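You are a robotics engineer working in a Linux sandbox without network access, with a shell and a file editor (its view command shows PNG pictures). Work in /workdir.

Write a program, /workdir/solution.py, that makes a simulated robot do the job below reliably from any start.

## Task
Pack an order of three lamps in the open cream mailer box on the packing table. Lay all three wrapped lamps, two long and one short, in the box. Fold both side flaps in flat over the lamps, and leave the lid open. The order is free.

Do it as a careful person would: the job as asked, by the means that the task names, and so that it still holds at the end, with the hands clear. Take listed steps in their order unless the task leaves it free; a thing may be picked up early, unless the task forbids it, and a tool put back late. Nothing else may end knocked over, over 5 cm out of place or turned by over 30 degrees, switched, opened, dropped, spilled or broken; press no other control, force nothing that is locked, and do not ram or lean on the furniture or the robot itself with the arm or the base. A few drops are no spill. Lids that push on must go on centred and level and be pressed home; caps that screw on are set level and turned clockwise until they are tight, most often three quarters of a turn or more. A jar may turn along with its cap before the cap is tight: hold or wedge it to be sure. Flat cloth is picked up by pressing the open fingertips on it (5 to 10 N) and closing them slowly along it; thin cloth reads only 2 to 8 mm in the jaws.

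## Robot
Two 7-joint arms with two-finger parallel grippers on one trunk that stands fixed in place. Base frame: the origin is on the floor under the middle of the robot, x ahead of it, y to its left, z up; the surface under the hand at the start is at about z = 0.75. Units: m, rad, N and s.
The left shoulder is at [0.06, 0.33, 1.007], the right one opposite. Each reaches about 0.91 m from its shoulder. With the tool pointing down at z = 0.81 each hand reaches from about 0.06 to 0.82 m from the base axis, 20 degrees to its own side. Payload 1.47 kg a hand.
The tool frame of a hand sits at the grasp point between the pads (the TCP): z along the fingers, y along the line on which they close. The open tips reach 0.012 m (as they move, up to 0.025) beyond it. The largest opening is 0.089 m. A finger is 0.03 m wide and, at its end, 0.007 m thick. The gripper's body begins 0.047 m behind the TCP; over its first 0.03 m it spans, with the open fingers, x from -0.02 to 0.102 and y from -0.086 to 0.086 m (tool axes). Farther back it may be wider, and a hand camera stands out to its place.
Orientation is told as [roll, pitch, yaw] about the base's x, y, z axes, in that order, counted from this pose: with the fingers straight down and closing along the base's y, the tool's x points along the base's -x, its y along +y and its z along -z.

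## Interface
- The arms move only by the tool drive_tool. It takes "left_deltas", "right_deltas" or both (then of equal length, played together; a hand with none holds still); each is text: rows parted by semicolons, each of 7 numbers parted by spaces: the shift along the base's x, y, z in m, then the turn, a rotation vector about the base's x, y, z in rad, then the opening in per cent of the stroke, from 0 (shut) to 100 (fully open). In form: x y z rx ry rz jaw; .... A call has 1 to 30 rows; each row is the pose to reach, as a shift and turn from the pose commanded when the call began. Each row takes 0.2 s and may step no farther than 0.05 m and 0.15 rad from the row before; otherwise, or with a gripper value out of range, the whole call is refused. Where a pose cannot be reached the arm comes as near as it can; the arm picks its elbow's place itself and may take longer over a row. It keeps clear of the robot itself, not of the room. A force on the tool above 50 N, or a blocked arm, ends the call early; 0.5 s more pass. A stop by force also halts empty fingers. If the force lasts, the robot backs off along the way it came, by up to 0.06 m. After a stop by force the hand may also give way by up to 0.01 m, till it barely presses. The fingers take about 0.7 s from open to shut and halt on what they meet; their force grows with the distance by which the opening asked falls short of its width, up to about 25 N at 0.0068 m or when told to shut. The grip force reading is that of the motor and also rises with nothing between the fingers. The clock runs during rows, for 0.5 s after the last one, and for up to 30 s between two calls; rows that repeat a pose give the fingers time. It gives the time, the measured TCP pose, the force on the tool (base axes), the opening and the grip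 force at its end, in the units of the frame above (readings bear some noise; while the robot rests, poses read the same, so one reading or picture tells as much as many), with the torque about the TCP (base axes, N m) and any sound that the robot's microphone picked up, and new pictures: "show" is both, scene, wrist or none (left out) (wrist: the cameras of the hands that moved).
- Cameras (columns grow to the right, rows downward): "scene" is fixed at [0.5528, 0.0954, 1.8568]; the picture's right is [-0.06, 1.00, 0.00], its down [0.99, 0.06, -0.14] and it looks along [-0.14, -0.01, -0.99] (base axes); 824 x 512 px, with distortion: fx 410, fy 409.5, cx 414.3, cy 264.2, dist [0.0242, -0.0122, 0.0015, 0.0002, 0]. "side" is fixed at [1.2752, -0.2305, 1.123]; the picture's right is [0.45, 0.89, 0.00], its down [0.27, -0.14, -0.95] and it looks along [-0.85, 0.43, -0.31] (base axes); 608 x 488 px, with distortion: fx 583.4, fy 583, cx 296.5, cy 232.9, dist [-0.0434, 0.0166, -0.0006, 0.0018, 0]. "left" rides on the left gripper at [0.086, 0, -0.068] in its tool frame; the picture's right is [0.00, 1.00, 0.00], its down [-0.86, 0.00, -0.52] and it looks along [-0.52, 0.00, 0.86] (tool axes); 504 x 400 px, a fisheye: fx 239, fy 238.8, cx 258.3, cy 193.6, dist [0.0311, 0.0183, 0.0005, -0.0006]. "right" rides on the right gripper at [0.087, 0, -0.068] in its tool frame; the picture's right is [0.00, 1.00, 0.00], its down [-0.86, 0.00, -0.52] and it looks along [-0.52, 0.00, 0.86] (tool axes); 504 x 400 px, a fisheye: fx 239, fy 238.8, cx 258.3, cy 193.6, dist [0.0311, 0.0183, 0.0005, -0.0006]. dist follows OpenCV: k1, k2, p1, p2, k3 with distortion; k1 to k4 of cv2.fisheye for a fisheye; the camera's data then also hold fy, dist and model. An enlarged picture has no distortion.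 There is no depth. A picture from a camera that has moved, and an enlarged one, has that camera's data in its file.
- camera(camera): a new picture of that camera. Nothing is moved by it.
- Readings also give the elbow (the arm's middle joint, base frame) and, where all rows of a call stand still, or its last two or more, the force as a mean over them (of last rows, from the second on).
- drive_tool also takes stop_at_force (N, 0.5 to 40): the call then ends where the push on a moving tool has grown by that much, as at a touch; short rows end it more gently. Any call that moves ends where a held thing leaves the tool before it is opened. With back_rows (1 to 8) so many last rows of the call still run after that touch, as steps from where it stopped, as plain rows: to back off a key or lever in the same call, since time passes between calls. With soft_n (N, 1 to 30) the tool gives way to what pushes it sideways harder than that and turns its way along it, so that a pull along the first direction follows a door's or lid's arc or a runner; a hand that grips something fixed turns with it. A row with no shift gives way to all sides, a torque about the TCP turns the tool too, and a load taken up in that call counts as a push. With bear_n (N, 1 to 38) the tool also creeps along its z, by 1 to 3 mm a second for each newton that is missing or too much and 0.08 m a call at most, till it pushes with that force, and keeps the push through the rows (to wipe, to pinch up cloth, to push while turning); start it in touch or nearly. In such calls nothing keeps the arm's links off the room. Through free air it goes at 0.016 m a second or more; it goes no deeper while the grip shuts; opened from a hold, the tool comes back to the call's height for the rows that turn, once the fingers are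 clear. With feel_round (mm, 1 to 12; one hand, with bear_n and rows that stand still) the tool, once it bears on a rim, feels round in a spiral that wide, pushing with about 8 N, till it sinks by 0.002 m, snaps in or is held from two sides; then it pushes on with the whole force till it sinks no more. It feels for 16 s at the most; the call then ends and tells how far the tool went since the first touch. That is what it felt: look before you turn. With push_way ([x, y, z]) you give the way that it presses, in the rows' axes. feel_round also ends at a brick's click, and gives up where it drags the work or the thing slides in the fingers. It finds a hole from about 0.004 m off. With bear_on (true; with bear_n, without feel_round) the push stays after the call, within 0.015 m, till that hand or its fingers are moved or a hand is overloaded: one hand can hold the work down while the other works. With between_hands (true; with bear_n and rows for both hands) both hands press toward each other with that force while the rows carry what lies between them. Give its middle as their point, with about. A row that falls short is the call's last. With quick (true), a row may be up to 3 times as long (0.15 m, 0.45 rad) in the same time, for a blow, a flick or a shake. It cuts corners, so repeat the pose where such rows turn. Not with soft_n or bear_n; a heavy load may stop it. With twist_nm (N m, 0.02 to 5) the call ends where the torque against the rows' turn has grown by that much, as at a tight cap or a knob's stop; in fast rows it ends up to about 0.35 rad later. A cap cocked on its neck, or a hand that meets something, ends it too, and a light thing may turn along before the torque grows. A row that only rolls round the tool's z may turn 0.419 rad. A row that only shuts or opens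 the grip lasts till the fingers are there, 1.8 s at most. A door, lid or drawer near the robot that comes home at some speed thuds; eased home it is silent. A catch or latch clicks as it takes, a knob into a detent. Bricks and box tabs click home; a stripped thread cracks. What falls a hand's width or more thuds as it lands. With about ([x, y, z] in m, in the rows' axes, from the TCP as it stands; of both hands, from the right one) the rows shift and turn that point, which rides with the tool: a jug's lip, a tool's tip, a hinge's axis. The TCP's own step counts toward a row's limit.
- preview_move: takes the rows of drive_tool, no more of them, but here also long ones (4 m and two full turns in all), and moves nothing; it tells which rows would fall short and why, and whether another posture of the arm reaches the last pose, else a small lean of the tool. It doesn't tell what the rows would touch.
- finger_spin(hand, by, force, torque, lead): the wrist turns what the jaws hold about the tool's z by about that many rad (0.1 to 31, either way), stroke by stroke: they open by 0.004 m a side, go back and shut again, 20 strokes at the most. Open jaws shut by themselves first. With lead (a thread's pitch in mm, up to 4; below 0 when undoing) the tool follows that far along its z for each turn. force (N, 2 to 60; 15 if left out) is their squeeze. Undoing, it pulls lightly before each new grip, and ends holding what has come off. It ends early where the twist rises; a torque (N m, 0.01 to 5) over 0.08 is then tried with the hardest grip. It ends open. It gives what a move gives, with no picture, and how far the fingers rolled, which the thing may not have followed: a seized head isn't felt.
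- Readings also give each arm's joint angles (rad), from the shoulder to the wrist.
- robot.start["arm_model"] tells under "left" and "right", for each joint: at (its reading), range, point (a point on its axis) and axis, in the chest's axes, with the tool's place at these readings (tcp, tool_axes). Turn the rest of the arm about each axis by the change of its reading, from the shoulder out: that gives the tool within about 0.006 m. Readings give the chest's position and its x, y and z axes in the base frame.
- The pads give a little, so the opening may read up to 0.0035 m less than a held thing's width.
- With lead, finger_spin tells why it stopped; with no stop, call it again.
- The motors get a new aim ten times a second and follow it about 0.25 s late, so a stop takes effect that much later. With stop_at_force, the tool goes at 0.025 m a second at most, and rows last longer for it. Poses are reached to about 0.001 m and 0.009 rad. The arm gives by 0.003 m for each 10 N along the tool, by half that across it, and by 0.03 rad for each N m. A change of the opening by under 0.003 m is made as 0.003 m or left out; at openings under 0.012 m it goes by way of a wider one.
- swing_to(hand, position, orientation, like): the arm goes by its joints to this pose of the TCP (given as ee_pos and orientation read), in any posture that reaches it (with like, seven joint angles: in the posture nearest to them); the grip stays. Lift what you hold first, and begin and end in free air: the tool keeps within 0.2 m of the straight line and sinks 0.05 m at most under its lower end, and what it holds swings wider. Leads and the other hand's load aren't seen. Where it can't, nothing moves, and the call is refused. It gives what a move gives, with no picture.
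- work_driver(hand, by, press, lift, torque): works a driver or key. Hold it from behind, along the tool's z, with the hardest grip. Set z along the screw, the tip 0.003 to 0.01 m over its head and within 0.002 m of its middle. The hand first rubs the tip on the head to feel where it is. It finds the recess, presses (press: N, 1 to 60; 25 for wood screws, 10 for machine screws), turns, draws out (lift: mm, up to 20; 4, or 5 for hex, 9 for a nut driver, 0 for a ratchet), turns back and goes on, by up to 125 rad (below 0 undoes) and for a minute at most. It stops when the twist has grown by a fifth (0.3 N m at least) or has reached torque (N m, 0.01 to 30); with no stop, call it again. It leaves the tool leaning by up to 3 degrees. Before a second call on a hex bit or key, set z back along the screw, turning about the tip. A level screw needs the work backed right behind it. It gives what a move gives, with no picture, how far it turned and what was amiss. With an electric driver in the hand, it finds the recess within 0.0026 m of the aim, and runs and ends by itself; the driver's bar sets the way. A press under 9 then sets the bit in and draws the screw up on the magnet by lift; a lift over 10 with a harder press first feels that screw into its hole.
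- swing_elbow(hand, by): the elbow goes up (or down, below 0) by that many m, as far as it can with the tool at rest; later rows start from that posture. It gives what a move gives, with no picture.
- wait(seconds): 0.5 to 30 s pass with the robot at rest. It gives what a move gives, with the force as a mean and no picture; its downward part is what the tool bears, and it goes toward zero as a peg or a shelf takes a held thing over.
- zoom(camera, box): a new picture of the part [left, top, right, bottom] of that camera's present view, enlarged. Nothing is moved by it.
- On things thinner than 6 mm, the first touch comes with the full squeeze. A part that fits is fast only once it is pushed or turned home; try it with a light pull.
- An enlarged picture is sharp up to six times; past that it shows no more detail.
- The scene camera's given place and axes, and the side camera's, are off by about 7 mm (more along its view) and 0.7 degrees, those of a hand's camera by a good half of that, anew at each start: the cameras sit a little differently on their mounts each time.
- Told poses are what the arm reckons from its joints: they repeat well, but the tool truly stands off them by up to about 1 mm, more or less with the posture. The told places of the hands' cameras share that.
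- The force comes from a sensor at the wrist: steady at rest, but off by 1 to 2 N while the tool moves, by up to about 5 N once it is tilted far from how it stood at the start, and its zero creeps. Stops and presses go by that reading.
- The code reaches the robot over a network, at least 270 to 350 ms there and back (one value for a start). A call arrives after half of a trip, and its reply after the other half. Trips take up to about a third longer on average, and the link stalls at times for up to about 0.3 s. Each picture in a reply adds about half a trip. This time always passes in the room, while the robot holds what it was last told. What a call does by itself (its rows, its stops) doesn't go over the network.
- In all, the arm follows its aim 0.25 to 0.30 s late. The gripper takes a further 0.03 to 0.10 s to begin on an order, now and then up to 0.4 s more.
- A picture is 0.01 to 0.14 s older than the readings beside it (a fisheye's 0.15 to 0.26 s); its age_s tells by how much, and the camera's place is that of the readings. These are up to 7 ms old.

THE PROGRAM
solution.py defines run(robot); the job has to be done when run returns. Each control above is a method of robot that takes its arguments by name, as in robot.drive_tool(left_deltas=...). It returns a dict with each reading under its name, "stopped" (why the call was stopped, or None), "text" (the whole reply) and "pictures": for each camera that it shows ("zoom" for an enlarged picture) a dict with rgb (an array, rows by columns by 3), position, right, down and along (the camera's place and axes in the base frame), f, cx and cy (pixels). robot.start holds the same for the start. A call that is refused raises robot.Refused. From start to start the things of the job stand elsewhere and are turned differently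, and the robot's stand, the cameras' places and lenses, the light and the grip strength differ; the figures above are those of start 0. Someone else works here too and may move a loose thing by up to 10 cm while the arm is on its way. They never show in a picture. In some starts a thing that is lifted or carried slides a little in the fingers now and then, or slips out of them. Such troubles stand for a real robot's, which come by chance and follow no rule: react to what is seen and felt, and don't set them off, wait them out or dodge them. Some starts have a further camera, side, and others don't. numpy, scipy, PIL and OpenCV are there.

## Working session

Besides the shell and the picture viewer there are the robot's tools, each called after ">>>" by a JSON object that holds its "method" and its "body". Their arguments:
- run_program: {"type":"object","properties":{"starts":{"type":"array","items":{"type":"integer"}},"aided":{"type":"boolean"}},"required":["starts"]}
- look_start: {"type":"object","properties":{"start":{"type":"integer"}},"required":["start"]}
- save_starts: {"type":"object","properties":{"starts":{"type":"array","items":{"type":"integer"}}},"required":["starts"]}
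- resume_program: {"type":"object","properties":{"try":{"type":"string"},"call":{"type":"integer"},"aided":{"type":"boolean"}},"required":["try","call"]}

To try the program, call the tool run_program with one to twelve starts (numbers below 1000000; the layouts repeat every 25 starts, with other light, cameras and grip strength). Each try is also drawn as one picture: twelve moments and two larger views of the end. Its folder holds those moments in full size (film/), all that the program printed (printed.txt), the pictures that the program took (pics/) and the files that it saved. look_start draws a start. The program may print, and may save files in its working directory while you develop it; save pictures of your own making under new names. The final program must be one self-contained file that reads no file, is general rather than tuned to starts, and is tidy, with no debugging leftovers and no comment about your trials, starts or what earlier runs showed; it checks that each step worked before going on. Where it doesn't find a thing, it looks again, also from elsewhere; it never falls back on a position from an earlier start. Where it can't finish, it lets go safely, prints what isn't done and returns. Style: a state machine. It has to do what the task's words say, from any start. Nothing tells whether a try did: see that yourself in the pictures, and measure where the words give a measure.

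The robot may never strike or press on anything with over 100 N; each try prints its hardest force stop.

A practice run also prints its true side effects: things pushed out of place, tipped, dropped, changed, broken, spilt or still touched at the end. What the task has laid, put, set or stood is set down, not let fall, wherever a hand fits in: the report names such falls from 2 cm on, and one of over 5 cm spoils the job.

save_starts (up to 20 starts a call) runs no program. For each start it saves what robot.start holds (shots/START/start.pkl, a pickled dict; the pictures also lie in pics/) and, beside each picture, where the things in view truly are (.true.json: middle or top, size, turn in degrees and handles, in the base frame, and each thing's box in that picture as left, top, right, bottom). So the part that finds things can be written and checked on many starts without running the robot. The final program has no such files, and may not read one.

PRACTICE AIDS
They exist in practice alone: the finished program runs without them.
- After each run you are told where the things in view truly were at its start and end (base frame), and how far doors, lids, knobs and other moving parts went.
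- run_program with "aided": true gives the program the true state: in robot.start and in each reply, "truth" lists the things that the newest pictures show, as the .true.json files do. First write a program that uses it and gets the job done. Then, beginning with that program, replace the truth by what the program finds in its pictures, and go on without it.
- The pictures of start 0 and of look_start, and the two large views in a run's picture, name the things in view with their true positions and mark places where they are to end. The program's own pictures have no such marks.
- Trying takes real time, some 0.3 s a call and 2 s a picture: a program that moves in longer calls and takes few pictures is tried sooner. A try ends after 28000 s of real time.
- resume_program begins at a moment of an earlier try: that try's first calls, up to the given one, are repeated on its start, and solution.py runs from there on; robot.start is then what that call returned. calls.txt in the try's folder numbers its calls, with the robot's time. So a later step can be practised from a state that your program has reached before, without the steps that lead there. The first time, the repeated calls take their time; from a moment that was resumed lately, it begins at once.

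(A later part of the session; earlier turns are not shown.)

View /workdir/dev/m.png

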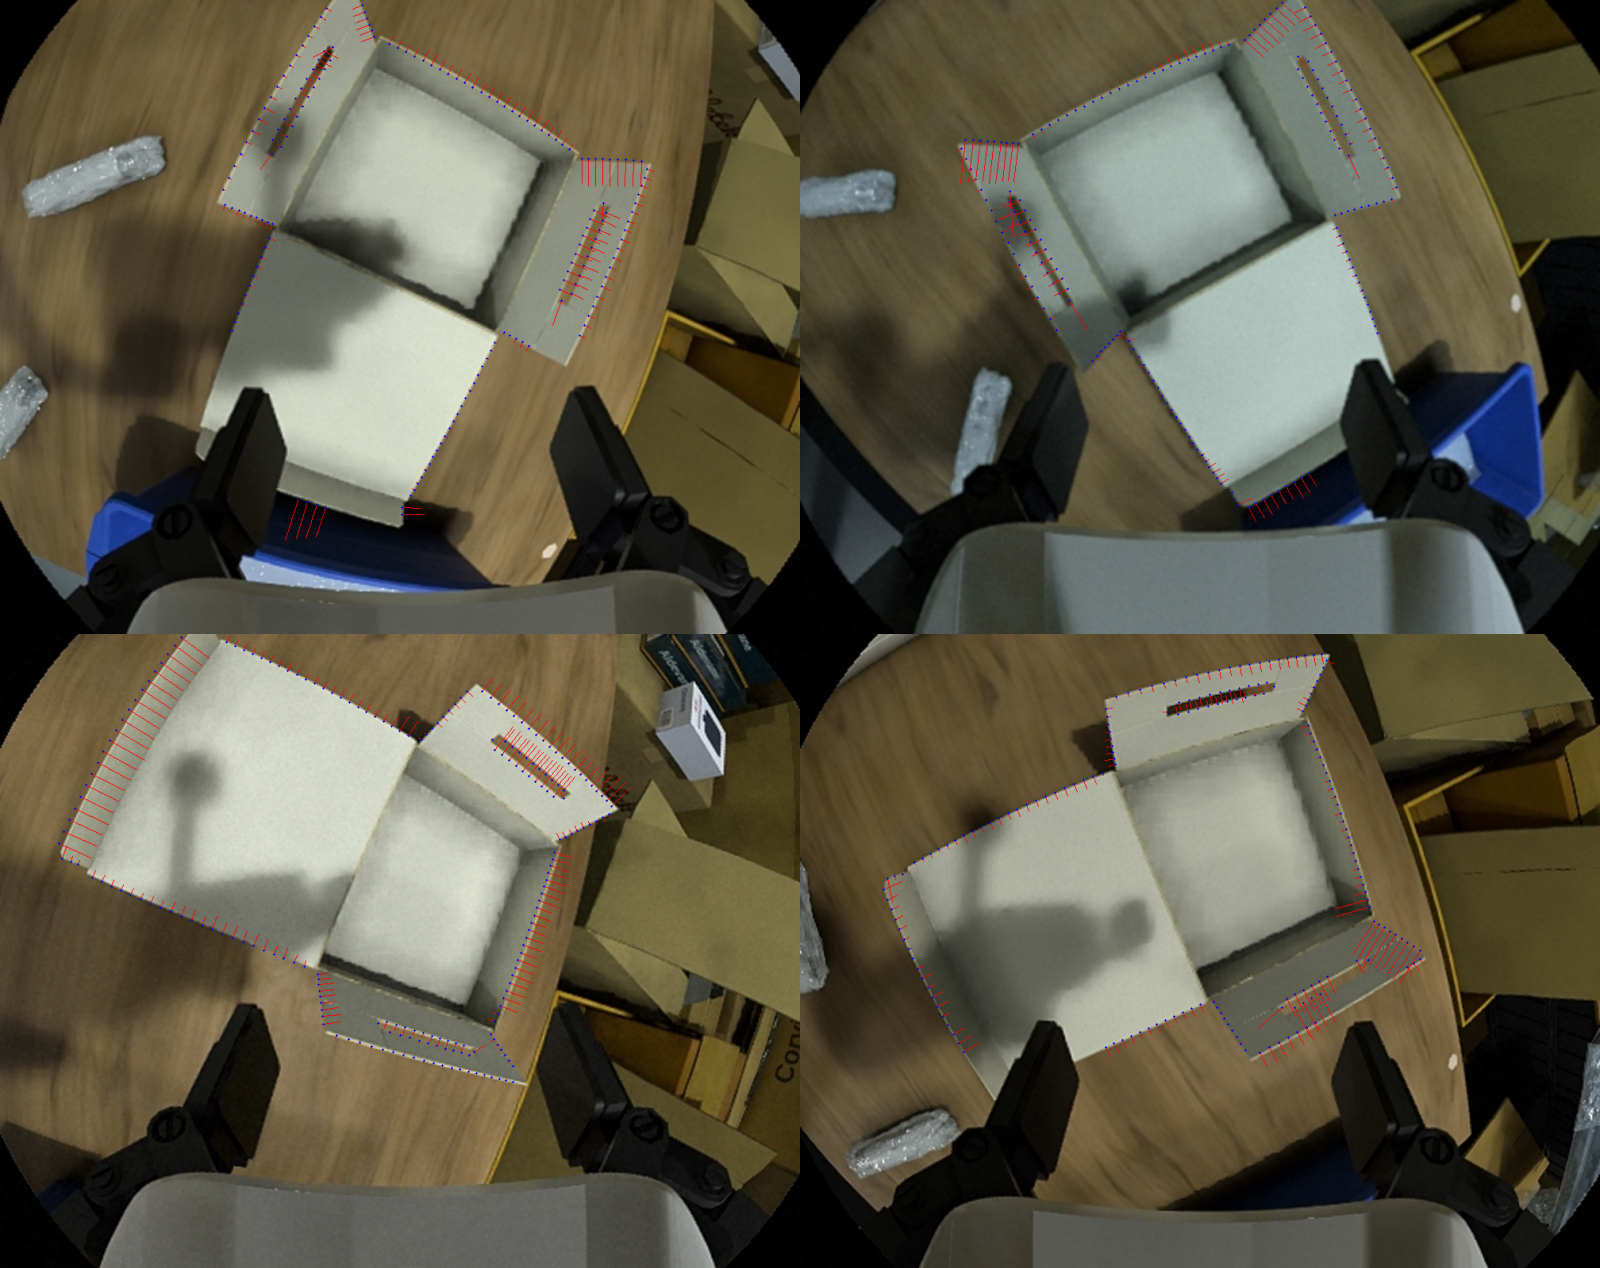

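```bash
cd /workdir; ls; ls dev dev/src runs; cat dev/build.sh; cat dev/src/p1_base.py dev/src/p2_arm.py
```

```text
dev
pics
runs
shots
solution.py
start0
dev:
build.sh
c1.py
col.py
e1.py
e2.py
e3.py
e4.py
hand.py
m.png
m1.png
m2.png
m3.png
mont.py
plot.py
sol.py
src
summ.py
t1.py
truth.py
xlib.py

dev/src:
p1_base.py
p2_arm.py
p3_things.py
p4_vision.py

runs:
003_start2
004_start2
005_start2
006_start2
007_start2
008_start2
009_start2
010_start2
011_start2
012_start16
012_start4
012_start5
012_start7
#!/bin/bash
cd /workdir; cat dev/src/p*.py > dev/sol.py; cat dev/sol.py "$@" > solution.py
"""Pack three wrapped lamps in the mailer box and fold its side flaps in.

The hand cameras find the box, the lamps and the bin.  A small planner tests
hand poses against the arms' reach and against a block model of the scene, and
a state machine (class Packer) carries the steps out and checks each of them.
Units are m, rad and N.
"""
import itertools
from dataclasses import dataclass, replace

import cv2
import numpy as np
from scipy.optimize import least_squares
from scipy.spatial.transform import Rotation

TABLE = 0.75
TRAVEL = TABLE + 0.205          # TCP height at which a held lamp clears flaps and bin
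UP = np.array([0.0, 0.0, 1.0])
STROKE = 0.0889
DEG = np.pi / 180


# --------------------------------------------------------------------------- geometry

def wrap(angle, period=2 * np.pi):
    return (angle + period / 2) % period - period / 2


def norm(vectors):
    return np.linalg.norm(vectors, axis=-1)


def unit(vectors):
    return vectors / np.maximum(norm(vectors), 1e-12)[..., None]


def dot(a, b):
    return np.sum(a * b, axis=-1)


def heading(angle):
    return np.stack([np.cos(angle), np.sin(angle), np.zeros_like(angle)], axis=-1)


def rotation(rotvec):
    return Rotation.from_rotvec(rotvec).as_matrix()


def turn_between(start, end):
    return Rotation.from_matrix(end @ start.T).as_rotvec()


def about(axis, angle):
    """Rotation (or a stack of them) about the x, y or z axis, given as 0, 1 or 2."""
    return rotation(np.multiply.outer(angle, np.eye(3)[axis]))


def tool_axes(yaw, pitch=0.0, roll=0.0):
    """Fingers down and the camera toward `yaw`; pitch raises the camera, roll tips the jaws."""
    return about(2, yaw) @ about(0, roll) @ about(1, -pitch) @ np.diag([1.0, -1.0, -1.0])


def at_height(points, z):
    raised = np.array(points, dtype=float)
    raised[..., 2] = z
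    return raised


def combinations(*choices):
    """All combinations of the choices, as one flat array for each of them."""
    return [grid.ravel() for grid in np.meshgrid(*choices, indexing="ij")]


@dataclass(frozen=True)
class Block:
    """An oriented cuboid; its axes are the columns of `axes`."""
    centre: np.ndarray
    axes: np.ndarray
    half: np.ndarray

    @staticmethod
    def spanning(x, y, z):
        spans = np.array([x, y, z], dtype=float)
        return Block(spans.mean(axis=1), np.eye(3), np.ptp(spans, axis=1) / 2)

    def placed(self, origin, axes):
        return Block(origin + axes @ self.centre, axes @ self.axes, self.half)

    def grown(self, by):
        return replace(self, half=self.half + by)

    def corners(self):
        signs = np.array(list(itertools.product((-1, 1), repeat=3)))
        return self.centre + (signs * self.half) @ self.axes.T


def clearance(parts, origins, frames, obstacles, enough=0.04):
    """Least gap (up to `enough`) between the obstacles and a body in each of its poses."""
    origins, frames = np.reshape(origins, (-1, 3)), np.reshape(frames, (-1, 3, 3))
    frames = np.broadcast_to(frames, (len(origins), 3, 3))
    least = np.full(len(origins), enough)
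    halves = np.array([part.half for part in parts])
    own_axes = np.array([part.axes for part in parts])
    centres = origins[:, None] + np.einsum("nij,kj->nki", frames, [part.centre for part in parts])
    for other in obstacles:
        offsets = (centres - other.centre) @ other.axes
        rough = norm(np.maximum(np.abs(offsets) - other.half, 0)) - norm(halves)
        pose, part = np.nonzero(rough < least[:, None])
        if len(pose):
            axes = other.axes.T @ frames[pose] @ own_axes[part]
            np.minimum.at(least, pose, separation(offsets[pose, part], axes, halves[part], other.half))
    return least


def separation(offsets, axes, halves, other_half):
    """Separating-axis gap between oriented blocks and an upright one at the origin."""
    own = axes.transpose(0, 2, 1)
    crossed = np.cross(own[:, :, None], np.eye(3)).reshape(-1, 9, 3)
    crossed[norm(crossed) < 1e-6] = UP
    lines = np.concatenate([np.broadcast_to(np.eye(3), own.shape), own, unit(crossed)], axis=1)
    extent = dot(np.abs(lines @ axes), halves[:, None]) + np.abs(lines) @ other_half
    return (np.abs(dot(lines, offsets[:, None])) - extent).max(axis=1)


# --------------------------------------------------------------------------- the robot

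class Setback(Exception):
    """A step did not go as planned; the state machine backs off and looks again."""


def tip_reach(opening):
    """How far the fingertips stand beyond the TCP; they ride on a swinging link."""
    return np.sqrt(0.055 ** 2 - (opening / 2 - 0.009) ** 2) - 0.030


def finger_blocks(opening):
    inner, tip = opening / 2, tip_reach(opening)
    elbow = np.interp(opening, [0, 0.044, 0.071, STROKE], [0.052, 0.072, 0.082, 0.086])
    shapes = [(0.016, inner, inner + 0.007, tip - 0.043, tip),
              (0.009, inner, inner + 0.0135, tip - 0.043, tip - 0.009),
              (0.014, inner + 0.003, inner + 0.022, tip - 0.052, tip - 0.043),
              (0.014, inner + 0.003, inner + 0.034, tip - 0.062, tip - 0.051),
              (0.007, inner + 0.020, elbow, -0.085, tip - 0.060)]
    return [Block.spanning((-x, x), (side * y0, side * y1), (z0, z1))
            for x, y0, y1, z0, z1 in shapes for side in (1, -1)]


PALM = Block.spanning((-0.023, 0.023), (-0.053, 0.053), (-0.080, -0.047))
BEHIND_PALM = [Block.spanning((-0.057, 0.038), (-0.053, 0.053), (-0.160, -0.080)),     # housing
               Block.spanning((0.075, 0.111), (-0.013, 0.013), (-0.103, -0.064)),      # camera
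               Block.spanning((0.036, 0.085), (-0.006, 0.006), (-0.130, -0.088)),      # its stalk
               Block.spanning((-0.045, 0.045), (-0.045, 0.045), (-0.280, -0.160))]     # wrist


def hand_blocks(opening):
    """The hand in its tool frame."""
    return finger_blocks(opening) + [PALM] + BEHIND_PALM


class Arm:
    """One arm: what it can reach, and its moves, each checked against the readings."""

    STRETCH_MARGIN = 0.012
    REST_JOINTS = [0.0, -0.3, 0.0, 2.0, 0.0, 1.4, 0.0]

    def __init__(self, robot, name):
        self.robot, self.name = robot, name
        self.side = 1 if name == "left" else -1
        model = robot.start["arm_model"][name]
        joints = np.array(model["point"])
        self.shoulder = joints[1] + robot.start["chest position"]
        self.upper, self.fore = norm(joints[3] - joints[1]), norm(joints[4] - joints[3])
        self.crook = np.arccos(abs(unit(joints[4] - joints[3]) @ model["axis"][4]))
        to_tcp = np.array(model["tool_axes"]) @ (model["tcp"] - joints[4])
        self.hand_length, self.hand_offset = to_tcp[2], norm(to_tcp[:2])
        self.reply = robot.start
        self.point, self.axes = self.measured()
        self.jaw = self.width

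    @property
    def width(self):
        return self.reply[self.name + "_grip_width"]

    @property
    def squeeze(self):
        return self.reply[self.name + "_finger_force"]

    def measured(self):
        turned = Rotation.from_euler("xyz", self.reply[self.name + "_orientation"]).as_matrix()
        return np.array(self.reply[self.name + "_ee_pos"]), turned @ np.diag([-1.0, 1.0, -1.0])

    def bearing(self, points):
        away = points - self.shoulder
        return np.arctan2(away[..., 1], away[..., 0])

    def posture(self, points, frames):
        """For the elbow-up posture: whether each pose is well in reach, and the wrist's place."""
        along = frames[..., 2]
        flange = points - self.shoulder - self.hand_length * along
        forearm = flange * [1, 1, 0]
        outward = np.zeros_like(flange)
        for _ in range(5):
            outward = unit(outward + unit(forearm - dot(forearm, along)[..., None] * along))
            wrist = flange - self.hand_offset * outward
            span, radius = norm(wrist), norm(wrist[..., :2])
            cosine = (span ** 2 + self.fore ** 2 - self.upper ** 2) / (2 * span * self.fore)
            slope = np.arctan2(wrist[..., 2], radius) - np.arccos(np.clip(cosine, -1, 1)) - self.crook
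            forearm = unit(wrist * [1, 1, 0]) * np.cos(slope)[..., None] + UP * np.sin(slope)[..., None]
        reached = ((span < self.upper + self.fore - self.STRETCH_MARGIN) & (radius > 0.15)
                   & (dot(forearm, outward) > 0.2)                      # wrist not straight
                   & (dot(frames[..., 0], outward) > np.cos(2.7)))      # last joint off its stops
        return reached, wrist + self.shoulder

    def reaches(self, points, frames):
        return self.posture(points, frames)[0]

    def drive(self, poses, **options):
        """Play the poses as rows.  Returns False if a touch stopped the hand."""
        for first in range(0, len(poses), 30):
            batch = poses[first:first + 30]
            jaw = np.clip(100 * self.jaw / STROKE, 0, 100)
            rows = [[*(point - self.point), *turn_between(self.axes, axes), jaw] for point, axes in batch]
            text = "; ".join(" ".join(f"{value:.5f}" for value in row) for row in rows)
            self.reply = self.robot.drive_tool(**{self.name + "_deltas": text}, **options)
            if not self.arrived(*batch[-1]):
                if self.reply["stopped"] and "stop_at_force" in options:
                    return False
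                raise Setback(self.reply["stopped"] or f"the {self.name} hand fell short")
        return True

    def arrived(self, point, axes):
        """Update the pose that the next rows count from, and tell whether the aim was met."""
        self.point, self.axes = self.measured()
        miss, twist = point - self.point, turn_between(self.axes, axes)
        if self.reply["stopped"] or norm(miss) > 0.006 or norm(twist) > 0.04:
            return False
        self.point, self.axes = self.point + 0.75 * miss, rotation(0.75 * twist) @ self.axes
        return True

    def line(self, points, axes=None, step=0.04, **options):
        """Go straight through the points, turning to `axes` on the way to the first."""
        poses, last, last_axes = [], self.point, self.axes
        axes = self.axes if axes is None else axes
        for point in np.reshape(points, (-1, 3)):
            twist = turn_between(last_axes, axes)
            count = int(max(norm(point - last) / step, norm(twist) / 0.12)) + 1
            poses += [(last + share * (point - last), rotation(share * twist) @ last_axes)
                      for share in np.arange(1, count + 1) / count]
            last, last_axes = point, axes
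        return self.drive(poses, **options)

    def feel(self, points, force=2.5, step=0.005):
        """Creep along a line.  Returns True if something was touched."""
        return not self.line(points, step=step, stop_at_force=force)

    def rise(self):
        if self.point[2] < TRAVEL - 0.004:
            self.line(at_height(self.point, TRAVEL))

    def polar(self, point, axes):
        """A pose as seen from the shoulder: bearing, radius, height, lean (two parts) and spin."""
        bearing = self.bearing(point)
        local = about(2, -bearing) @ axes
        lean = unit(np.cross(-UP, local[:, 2])) * np.arccos(np.clip(-local[2, 2], -1, 1))
        upright = rotation(-lean) @ local
        return np.array([bearing, norm((point - self.shoulder)[:2]), point[2], lean[0], lean[1],
                         np.arctan2(upright[1, 0], upright[0, 0])])

    def travel(self, point, axes):
        """Cross the table above everything on it, round the shoulder and within the wrist's range."""
        self.rise()
        start, end = self.polar(self.point, self.axes), self.polar(point, axes)
        bearing, radius, z, lean_x, lean_y, spin = np.linspace(start, end, 400).T
        points = at_height(self.shoulder + radius[:, None] * heading(bearing), z)
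        frames = about(2, bearing) @ rotation(np.c_[lean_x, lean_y, 0 * z]) @ tool_axes(spin)
        turns = Rotation.from_matrix(frames[1:] @ frames[:-1].transpose(0, 2, 1)).magnitude()
        rows = np.cumsum(np.maximum(norm(np.diff(points, axis=0)) / 0.04, turns / 0.12))
        count = int(rows[-1]) + 1
        marks = [*(np.searchsorted(rows, np.arange(1, count) * rows[-1] / count) + 1), -1]
        self.drive([(points[i], frames[i]) for i in marks])

    def rest(self):
        """Swing into the elbow-up posture, straight ahead of the shoulder."""
        point = at_height(self.shoulder + [0.38, 0, 0], TABLE + 0.33)
        self.reply = self.robot.swing_to(hand=self.name, position=point.tolist(),
                                         orientation=[0.0, 0.0, np.pi], like=self.REST_JOINTS)
        if not self.arrived(point, tool_axes(0.0)):
            raise Setback(f"the {self.name} arm did not come to its rest pose")

    def park(self):
        """Go out of the other arm's way."""
        bearing = self.side * 40 * DEG
        point = at_height(self.shoulder + 0.38 * heading(bearing), TABLE + 0.38)
        if norm(point - self.point) > 0.02:
            self.travel(point, tool_axes(bearing))

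    def set_jaw(self, opening):
        self.jaw = opening
        self.drive([(self.point, self.axes)])

    def grip(self, widest, narrowest, force=13.0):
        """Close step by step to a gentle squeeze: a full one can break a lamp."""
        stiffness = 2600.0
        for opening in np.arange(widest, narrowest - 0.008, -0.004):
            self.set_jaw(opening)
            if self.squeeze > 3:
                if self.squeeze < force - 2:
                    wanted = opening - (force - self.squeeze) / stiffness
                    if opening - wanted < 0.0032:       # the jaws make no smaller step
                        self.set_jaw(opening + 0.0032)
                    self.set_jaw(wanted)
                break
        return self.holding()

    def holding(self):
        return self.width > 0.025 and self.squeeze > 2.5
```

```bash
cd /workdir; cat dev/src/p3_things.py dev/src/p4_vision.py; cat dev/c1.py dev/t1.py dev/truth.py dev/mont.py
```

```text
# --------------------------------------------------------------------------- the things

INNER_X, INNER_Y, WALL, RIM, FLOOR = 0.097, 0.088, 0.003, 0.060, 0.003
HINGE_X, HINGE_Z, FLAP_LENGTH, FLAP_HALF = 0.100, 0.058, 0.075, 0.085
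SLOT_FROM, SLOT_TO, SLOT_HALF = 0.041, 0.053, 0.043
LID_LENGTH, LID_HALF, TUCK_LENGTH, TUCK_HALF, TUCK_FOLD = 0.177, 0.100, 0.030, 0.095, 68 * DEG
SIDES = (1, -1)
NOTHING, CREAM, KRAFT = 0, 1, 2
LAMP_HEIGHT = 0.042


@dataclass(frozen=True)
class Kind:
    length: float
    width: float


KINDS = (Kind(0.171, 0.039), Kind(0.158, 0.050), Kind(0.134, 0.042))


@dataclass(frozen=True, eq=False)
class Lamp:
    """A wrapped lamp; the first of its axes runs along it."""
    kind: Kind
    centre: np.ndarray
    axes: np.ndarray

    @property
    def yaw(self):
        return np.arctan2(self.axes[1, 0], self.axes[0, 0])

    def blocks(self):
        """Two crossed blocks stand in for the rounded section."""
        length, width = self.kind.length / 2, self.kind.width / 2
        return [Block(self.centre, self.axes, np.array([length, width, LAMP_HEIGHT / 2 - 0.005])),
                Block(self.centre, self.axes, np.array([length, width - 0.005, LAMP_HEIGHT / 2]))]

    def ends(self):
        return self.centre + np.outer([-0.5, 0.5], self.axes[:, 0]) * self.kind.length

    def miss(self, eye, rays):
        """How far each ray passes outside the lamp (below zero: through it)."""
        rounding = 0.016
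        core = np.array([self.kind.length, self.kind.width, LAMP_HEIGHT]) / 2 - [0, rounding, rounding]
        start, way = (eye - self.centre) @ self.axes, rays @ self.axes
        nearest = -(way[:, 1:] @ start[1:]) / np.maximum(dot(way[:, 1:], way[:, 1:]), 1e-6)
        depths = nearest[:, None] + np.linspace(-0.021, 0.021, 7) / np.maximum(norm(way[:, 1:]), 0.3)[:, None]
        beyond = np.abs(start + depths[..., None] * way[:, None]) - core
        radial, axial = norm(np.maximum(beyond[..., 1:], 0)) - rounding + 0.008, beyond[..., 0] + 0.008
        outside = np.hypot(np.maximum(radial, 0), np.maximum(axial, 0))
        return (outside + np.minimum(np.maximum(radial, axial), 0) - 0.008).min(axis=1)


def sheet(hinge, across, outward, half, length, start=0.0):
    """A card that runs `outward` from the middle of its hinge; across x outward is its cream side."""
    across, outward = np.array(across, dtype=float), np.array(outward, dtype=float)
    return Block(hinge + outward * (start + length) / 2, np.c_[across, outward, np.cross(across, outward)],
                 np.array([half, (length - start) / 2, 0.0]))


@dataclass(frozen=True)
class Box:
    """The mailer box.  In its own frame the flaps are at +x and -x and the lid is at +y."""
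    x: float
    y: float
    yaw: float
    flaps: tuple = (110 * DEG, 110 * DEG)       # in the order of SIDES; 0 is folded flat
    lid: float = 181 * DEG

    @property
    def origin(self):
        return np.array([self.x, self.y, TABLE])

    @property
    def axes(self):
        return about(2, self.yaw)

    def to_world(self, points):
        return np.asarray(points) @ self.axes.T + self.origin

    def to_own(self, points):
        return (points - self.origin) @ self.axes

    def adjusted(self, by):
        """The box with its pose changed, and its flaps and lid as well if `by` is that long."""
        x, y, yaw, *flaps, lid = np.pad(by, (0, 6 - len(by))) + [self.x, self.y, self.yaw, *self.flaps, self.lid]
        return Box(x, y, yaw, tuple(flaps), lid)

    def shift_from(self, other):
        return np.array([self.x - other.x, self.y - other.y, wrap(self.yaw - other.yaw)])

    def flap(self, side):
        return self.flaps[SIDES.index(side)]

    def with_flap(self, side, angle):
        return replace(self, flaps=tuple(angle if s == side else self.flap(s) for s in SIDES))

    def surrounds(self, point):
        return bool(np.all(np.abs(self.to_own(point)[..., :2]) < [INNER_X + WALL, INNER_Y + WALL]))

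    def flap_sheet(self, side, half=FLAP_HALF, length=FLAP_LENGTH, start=0.0):
        outward = [-side * np.cos(self.flap(side)), 0, np.sin(self.flap(side))]
        card = sheet(np.array([side * HINGE_X, 0, HINGE_Z]), [0, -side, 0], outward, half, length, start)
        return replace(card, centre=card.centre + 0.001 * card.axes[:, 2]).placed(self.origin, self.axes)

    def tray_sheets(self):
        cards = [sheet(np.array([0, -INNER_Y, FLOOR]), [1, 0, 0], [0, 1, 0], INNER_X, 2 * INNER_Y)]
        for side in SIDES:
            cards.append(sheet(np.array([side * INNER_X, 0, 0]), [0, -side, 0], UP, INNER_Y, HINGE_Z))
            cards.append(sheet(np.array([0, side * INNER_Y, 0]), [side, 0, 0], UP, INNER_X, RIM))
        return [card.placed(self.origin, self.axes) for card in cards]

    def lid_sheets(self):
        hinge = np.array([0, INNER_Y + WALL, RIM + 0.002])
        lid, tuck = (np.array([0, -np.cos(a), np.sin(a)]) for a in (self.lid, self.lid - TUCK_FOLD))
        cards = [sheet(hinge, [1, 0, 0], lid, LID_HALF, LID_LENGTH, -WALL),
                 sheet(hinge + LID_LENGTH * lid, [1, 0, 0], tuck, TUCK_HALF, TUCK_LENGTH)]
        return [card.placed(self.origin, self.axes) for card in cards]

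    def sheets(self, flaps=SIDES):
        return self.tray_sheets() + self.lid_sheets() + [self.flap_sheet(side) for side in flaps]

    def slots(self):
        return [self.flap_sheet(side, SLOT_HALF, SLOT_TO, SLOT_FROM) for side in SIDES]

    def blocks(self, flaps=SIDES):
        """Walls, lid and the given flaps, with their thickness."""
        return [Block(card.centre - WALL / 2 * card.axes[:, 2], card.axes, card.half + [0, 0, WALL / 2])
                for card in self.sheets(flaps)[1:]]

    def trace(self, eye, rays):
        """What each ray meets first (NOTHING, CREAM or KRAFT), and how far away."""
        def meet(card):
            start, way = (eye - card.centre) @ card.axes, rays @ card.axes
            distance = -start[2] / np.where(np.abs(way[:, 2]) < 1e-9, 1e-9, way[:, 2])
            spot = start[:2] + distance[:, None] * way[:, :2]
            return np.where((distance > 0) & np.all(np.abs(spot) < card.half[:2], axis=1), distance, np.inf)

        cards = self.sheets()
        distances = np.array([meet(card) for card in cards])
        distances[-2:][np.isfinite([meet(slot) for slot in self.slots()])] = np.inf
        faces = np.array([CREAM if (eye - card.centre) @ card.axes[:, 2] > 0 else KRAFT for card in cards])
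        nearest = distances.min(axis=0)
        return np.where(np.isfinite(nearest), faces[distances.argmin(axis=0)], NOTHING), nearest

    def outline(self):
        """Points along the edges of all cards, and the edges' directions."""
        points, directions = [], []
        for card in self.sheets()[1:] + self.slots():
            for run, over in ((0, 1), (1, 0)):
                count = int(card.half[run] / 0.004)
                along = np.outer(np.linspace(-1, 1, count + 2)[1:-1] * card.half[run], card.axes[:, run])
                for side in SIDES:
                    points.append(card.centre + along + side * card.half[over] * card.axes[:, over])
                    directions.append(np.tile(card.axes[:, run], (count, 1)))
        return np.concatenate(points), np.concatenate(directions)


# --------------------------------------------------------------------------- seeing

# Hues are log(blue / red), counted from that of the box's cream inside.
PALE_FROM, LAMP_FROM, BLUE_FROM, WOOD_HUE = -0.19, 0.055, 0.45, -0.48
MOUNT_SPREAD = np.array([0.004] * 3 + [0.007] * 3 + [0.7])


class Camera:
    """A hand camera and what has been learnt about it: its colour cast and how it is mounted."""

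    def __init__(self, picture):
        self.focal = np.array([picture["f"], picture["fy"]])
        self.middle = np.array([picture["cx"], picture["cy"]])
        self.lens = np.polynomial.Polynomial([0, 1, *itertools.chain(*((0, k) for k in picture["dist"]))])
        self.mount = np.zeros(7)        # shift, turn, and how many pixels pale areas bloom
        self.cream = None
        rows, columns = picture["rgb"].shape[:2]
        plane = (np.dstack(np.meshgrid(np.arange(columns), np.arange(rows))) - self.middle) / self.focal
        angles = np.linspace(0, 1.5, 600)
        angle = np.interp(norm(plane), self.lens(angles), angles)
        self.rays = np.dstack([unit(plane) * np.sin(angle)[..., None], np.cos(angle)])
        self.lit = angle < 1.05

    def pixels(self, local):
        angle = np.minimum(np.arctan2(norm(local[..., :2]), local[..., 2]), 1.5)
        return self.middle + self.focal * unit(local[..., :2]) * self.lens(angle)[..., None]


class View:
    """One picture from a hand camera, as a map of hues."""

    def __init__(self, camera, picture, tool, opening):
        self.camera, self.tool = camera, tool
        self.told_eye = np.array(picture["position"])
        self.told_axes = np.c_[picture["right"], picture["down"], picture["along"]]
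        rgb = cv2.GaussianBlur(picture["rgb"].astype(np.float32), (0, 0), 0.8)
        self.raw_hue = np.log((rgb[..., 2] + 1) / (rgb[..., 0] + 1))
        self.brightness = rgb.max(axis=2)
        self.clear = (camera.lit & ~self.own_hand(opening)).astype(np.float32)
        if camera.cream is None:
            camera.cream = np.median(self.raw_hue[self.clear > 0]) - WOOD_HUE
        self.cream = camera.cream

    def own_hand(self, opening):
        mask = np.zeros(self.raw_hue.shape, np.uint8)
        doubt = 0.002 if self.camera.mount.any() else 0.007
        palm = [Block.spanning((-0.023, 0.023), (y, y + 0.0265), (-0.12, -0.047))
                for y in np.arange(-2, 2) * 0.0265]
        for block in finger_blocks(opening) + palm:
            corners = self.project(block.grown(doubt).placed(*self.tool).corners())
            cv2.fillConvexPoly(mask, cv2.convexHull(np.int32(corners.round())), 1)
        return mask > 0

    def pose(self, nudge=0.0):
        mount = self.camera.mount + nudge
        return self.told_eye + self.told_axes @ mount[:3], self.told_axes @ rotation(mount[3:6])

    @property
    def eye(self):
        return self.pose()[0]

    def project(self, points, nudge=0.0):
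        eye, axes = self.pose(nudge)
        return self.camera.pixels((points - eye) @ axes)

    def rays(self, where):
        return self.camera.rays[where] @ self.pose()[1].T

    def above(self, hue, softness=0.12):
        """From 0 to 1: how surely each pixel is paler than `hue`, short of the bin's blue."""
        seen = self.raw_hue - self.cream
        return np.float32(np.clip(0.5 + np.minimum(seen - hue, BLUE_FROM - seen) / softness, 0, 1))

    def grid(self, step):
        """Mask of every step-th pixel that the hand does not hide."""
        chosen = np.zeros(self.clear.shape, bool)
        chosen[::step, ::step] = True
        return chosen & (self.clear > 0)


def sample(image, pixels):
    """Bilinear samples at a two-dimensional array of pixels; 0 outside the picture."""
    return cv2.remap(image, np.float32(pixels), None, cv2.INTER_LINEAR)


class Plan:
    """A grid over the table, for pictures seen as from above."""

    def __init__(self, cell):
        self.cell = cell
        x, y = np.meshgrid(np.arange(0.08, 1.22, cell), np.arange(-0.68, 0.72, cell), indexing="ij")
        self.points = np.dstack([x, y, np.full_like(x, TABLE)])

    def window(self, reach):
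        """Offsets from the middle cell of a square kernel."""
        steps = np.arange(-int(reach / self.cell), int(reach / self.cell) + 1) * self.cell
        return np.dstack(np.meshgrid(steps, steps, [0.0], indexing="ij"))

    def look(self, view, image, height):
        """The image on a level plane, and where it is seen at all."""
        pixels = view.project(self.points + height * UP)
        return sample(image, pixels), sample(view.clear, pixels) > 0.99


def correlate(image, kernel):
    return cv2.filter2D(np.float32(image), -1, np.float32(kernel), borderType=cv2.BORDER_CONSTANT)


def match_edges(view, box, search):
    """Pair the box's cream outline with the picture's: point numbers, normals, positions along them."""
    points, directions = box.outline()
    sight = points - view.eye
    pixel = unit(np.cross(directions, sight)) * norm(sight)[:, None] / view.camera.focal[0]
    cream = np.array([box.trace(view.eye, sight + shift * pixel)[0] == CREAM for shift in (-3, -0.1, 0.1, 3)])
    index = np.flatnonzero((cream[0] == cream[1]) & (cream[1] != cream[2]) & (cream[2] == cream[3]))
    spots = view.project(points[index])
    normals = unit(view.project(points[index] + np.where(cream[1], 1, -1)[index, None] * pixel[index]) - spots)
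    steps = np.arange(-search - 2, search + 3)
    lines = spots[:, None] + steps[:, None] * normals[:, None]
    pale, clear = sample(view.above(PALE_FROM, 0.3), lines), sample(view.clear, lines) > 0.99
    falls = ((pale[:, :-3] > 0.5) & (pale[:, 1:-2] > 0.5) & (pale[:, 2:-1] <= 0.5) & (pale[:, 3:] <= 0.5)
             & clear[:, :-3] & clear[:, 3:])
    places = steps[1:-2] + (pale[:, 1:-2] - 0.5) / np.maximum(pale[:, 1:-2] - pale[:, 2:-1], 1e-6)
    nearest = np.where(falls, np.abs(places), np.inf).argmin(axis=1)
    found = falls.any(axis=1)
    positions = dot(spots, normals) + places[np.arange(len(index)), nearest]
    return index[found], normals[found], positions[found]


def fit_box(views, box, searches=(12, 6, 3, 3), calibrate=False):
    """Fit the box to its outline in the views; with `calibrate`, the cameras' mounts as well."""
    cameras = list(dict.fromkeys(view.camera for view in views)) if calibrate else []
    spread = np.concatenate([[0.02, 0.02, 0.15, 0.01, 0.01, 0.005]] + [MOUNT_SPREAD] * len(cameras))
    changed, small = np.zeros(6), 1e-5
    for search in searches:
        points = box.outline()[0]
        varied = [box.adjusted(step).outline()[0] for step in small * np.eye(6)]
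        slopes, errors = [], []
        for view in views:
            index, normals, positions = match_edges(view, box, search)
            expected = dot(view.project(points[index]), normals)
            slope = np.zeros((len(index), len(spread)))
            for i in range(6):
                slope[:, i] = (dot(view.project(varied[i][index]), normals) - expected) / small
            if calibrate:
                first = 6 + 7 * cameras.index(view.camera)
                for i, nudge in enumerate(small * np.eye(7)[:6]):
                    slope[:, first + i] = (dot(view.project(points[index], nudge), normals) - expected) / small
                slope[:, first + 6] = 1
            slopes.append(slope)
            errors.append(positions - expected - view.camera.mount[6])
        slopes, errors = np.concatenate(slopes), np.concatenate(errors)
        so_far = np.concatenate([changed] + [camera.mount for camera in cameras])
        step = np.zeros(len(spread))
        for _ in range(6):
            weights = 0.3 / (1 + ((errors - slopes @ step) / (0.2 * search)) ** 2)
            step = np.linalg.solve(slopes.T @ (weights[:, None] * slopes) + np.diag(spread ** -2.0),
                                   slopes.T @ (weights * errors) - so_far / spread ** 2)
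        box, changed = box.adjusted(step[:6]), changed + step[:6]
        for camera, change in zip(cameras, step[6:].reshape(-1, 7)):
            camera.mount = camera.mount + change
    return box


def agreement(views, box):
    """From 0 to 1: how well the pale areas in and round the box match the model."""
    both = either = 0
    for view in views:
        chosen = view.grid(3)
        expected = np.zeros(chosen.shape, np.uint8)
        expected[chosen] = box.trace(view.eye, view.rays(chosen))[0] == CREAM
        near = chosen & (cv2.dilate(expected, np.ones((25, 25), np.uint8)) > 0)
        pale = view.above(PALE_FROM) > 0.5
        both += np.sum(near & pale & (expected > 0))
        either += np.sum(near & (pale | (expected > 0)))
    return both / max(either, 200)


def find_box(views, like):
    """Search the whole table for a box with the flaps and lid of `like`."""
    plan = Plan(0.01)
    looks = [plan.look(view, view.above(PALE_FROM) - view.above(0.3), RIM) for view in views]
    votes = sum((2 * cream - 1) * seen for cream, seen in looks) / np.maximum(sum(s for _, s in looks), 1)
    window, high = plan.window(0.32), (TABLE + 10) * UP
    peaks = []
    for yaw in np.arange(0, 360, 7.5) * DEG:
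        rays = (window + (TABLE + RIM) * UP - high).reshape(-1, 3)
        shape = np.uint8(replace(like, x=0.0, y=0.0, yaw=yaw).trace(high, rays)[0] == CREAM)
        shape = shape.reshape(window.shape[:2])
        score = correlate(votes, 1.7 * shape - 0.7 * cv2.dilate(shape, np.ones((7, 7), np.uint8)))
        x, y, _ = plan.points.reshape(-1, 3)[score.argmax()]
        peaks.append((score.max(), replace(like, x=x, y=y, yaw=yaw)))
    guesses = []
    for _, box in sorted(peaks, key=lambda peak: -peak[0]):
        if len(guesses) < 4 and all(abs(wrap(box.yaw - other.yaw)) > 20 * DEG for other in guesses):
            guesses.append(box)
    return max((fit_box(views, box, (24, 16, 10, 6, 3)) for box in guesses), key=lambda box: agreement(views, box))


import pickle
def run(robot):
    A={n:Arm(robot,n) for n in('left','right')}; out=[]; T={}; lamps={}
    def note(o):
        for t in o.get('truth',[]):
            if 'lamp' in t['name']: lamps[round(max(t['size']),3)]=t
            elif 'top' not in t: T[t['name']]=t
    note(robot.start)
    for n,a in A.items(): out.append(('start',n,a.measured(),a.width,robot.start['pictures'][n]))
    def snap(a,tag):
        o=robot.camera(camera=a.name); note(o); out.append((tag,a.name,a.measured(),a.width,o['pictures'][a.name])); print(tag,a.name,a.reply[a.name+'_joint angles'])
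    for n in('right','left'):
        a=A[n]; a.rest(); a.travel(np.array([.52,a.side*.25,1.10]),tool_axes(-a.side*np.pi/2,25*DEG))
    for a in A.values(): snap(a,'survey')
    r=np.array(T['mailer box right flap']['pivot']);l=np.array(T['mailer box left flap']['pivot']); c=(r+l)/2; th=np.arctan2(*(r-l)[1::-1])
    tgt=c+0.05*heading(th+np.pi/2)
    for n,o in(('right','left'),('left','right')):
        a=A[n]; A[o].park()
        for spin in(-a.side*80*DEG,a.side*80*DEG):
            b=a.bearing(tgt)
            for lean in np.arange(0,60,5)*DEG:
                Q=rotation(lean*heading(b-np.pi/2))@tool_axes(b+spin,20*DEG)
                p=tgt-Q@(np.array([.086,0,-.068])+.3*np.array([-.34,0,.94]))
                if a.reaches(p,Q): break
            a.travel(p,Q); snap(a,'close')
    pickle.dump((out,T,lamps),open('data.pkl','wb'))
import pickle,sys,time,glob
sys.path.insert(0,'dev')
from mont import *
from sol import *
np.set_printoptions(precision=1,suppress=True,linewidth=150)
def tbox(T):
    r=np.array(T['mailer box right flap']['pivot']);l=np.array(T['mailer box left flap']['pivot']); c=(r+l)/2; d=np.array(T['mailer box tuck flap']['pivot'])-c
    return Box(c[0],c[1],np.arctan2(d[1],d[0])-np.pi/2)
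if __name__=='__main__':
  ims=[]
  for f in sorted(glob.glob('runs/012*/data.pkl')):
    out,T,L=pickle.load(open(f,'rb')); t=time.time()
    C={o[1]:Camera(o[4]) for o in out[:2]}
    V=[View(C[o[1]],o[4],o[2],o[3]) for o in out]; tb=tbox(T)
    b=find_box(V[:4],Box(0,0,0)); print(f,b.shift_from(tb)*[1000,1000,57],round(agreement(V[:4],b),2),round(time.time()-t,1))
    b=fit_box(V,b,(12,8,5,3,3),True); print('   cal',b.shift_from(tb)*[1000,1000,57],np.array([*b.flaps,b.lid])/DEG,[round(agreement([v],b),2) for v in V])
    for c in C.values(): print('     ',c.mount*([1000]*3+[57]*3+[1]))
    cr=[]
    for v in V:
        g=v.grid(3); k=b.trace(v.eye,v.rays(g))[0]==CREAM; cr.append(round(float(np.median(v.raw_hue[g][k])-v.cream),3))
    print('     cream',cr,' single', [fit_box([v],b).shift_from(b)*[1000,1000,57] for v in V[2:]])
    for v,o in list(zip(V,out))[4:8:3]:
        im=cv2.resize(o[4]['rgb'][...,::-1],None,fx=2,fy=2,interpolation=cv2.INTER_CUBIC)
        i,n,p=match_edges(v,b,5); uv=v.project(b.outline()[0][i]); e=p-dot(uv,n)-v.camera.mount[6]
        for a,nn,ee in zip(uv,n,e):
            cv2.line(im,np.int32(a*2+1),np.int32((a+nn*ee*8)*2+1),(0,0,255),1); cv2.circle(im,np.int32(a*2+1),1,(255,0,0),-1)
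        ims.append(im)
  montage(ims[:4],'dev/m.png',2,800)
import json,pickle,glob,os
import numpy as np
def things(s):
    out={}
    lamps={}
    for f in glob.glob(f'/workdir/shots/{s}/pics/*.true.json'):
        for t in json.load(open(f))['things']:
            if 'lamp' in t['name']: lamps[tuple(t['size'])]=t
            elif t['name']=='mailer box' and 'top' in t: out['floor']=t
            else: out[t['name']]=t
    out['lamps']=[lamps[k] for k in sorted(lamps,key=lambda k:-k[1])]
    return out
def boxpose(T):
    a=np.array(T['mailer box right flap']['pivot']);b=np.array(T['mailer box left flap']['pivot'])
    c=(a+b)/2
    d=a-b
    return c[0],c[1],np.arctan2(d[1],d[0])
if __name__=='__main__':
  for s in range(25):
    T=things(s)
    x,y,th=boxpose(T)
    R=np.array([[np.cos(th),np.sin(th),0],[-np.sin(th),np.cos(th),0],[0,0,1]])
    loc=lambda p: (R@(np.array(p)-[x,y,0.75])).round(4).tolist()
    print(s,round(x,3),round(y,3),round(np.degrees(th),1),T.get('mailer box',{}).get('yaw'),'bin',T.get('blue bin',{}).get('centre'),T.get('blue bin',{}).get('yaw'), 'dL %.3f dR %.3f'%(np.hypot(x-.06,y-.33),np.hypot(x-.06,y+.33)), T.get('white weighing tray',{}).get('centre'))
    if s<3:
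        for k in T:
            if 'mailer' in k and 'pivot' in T[k]: print('    ',k,loc(T[k]['centre']),loc(T[k]['handles'][0]),loc(T[k]['pivot']))
  names={}
  for s in range(25):
    for k,t in things(s).items():
        if k!='lamps': names[k]=t
  for k,t in names.items(): print(k,t.get('centre'),t.get('size'),t.get('foot_top_z'))
import sys,cv2,numpy as np
def montage(files,out,cols,w,labels=None):
    ims=[]
    for i,f in enumerate(files):
        im=cv2.imread(f) if isinstance(f,str) else f
        h=int(im.shape[0]*w/im.shape[1])
        im=cv2.resize(im,(w,h),interpolation=cv2.INTER_AREA if w<im.shape[1] else cv2.INTER_CUBIC)
        if labels: cv2.putText(im,str(labels[i]),(5,20),0,0.6,(0,255,255),2)
        ims.append(im)
    H=max(i.shape[0] for i in ims)
    rows=(len(ims)+cols-1)//cols
    M=np.zeros((rows*H,cols*w,3),np.uint8)
    for i,im in enumerate(ims):
        M[(i//cols)*H:(i//cols)*H+im.shape[0],(i%cols)*w:(i%cols+1)*w]=im
    cv2.imwrite(out,M)
if __name__=='__main__':
    montage(sys.argv[4:],sys.argv[1],int(sys.argv[2]),int(sys.argv[3]),[f.split('/')[-1][:-4] for f in sys.argv[4:]])
```

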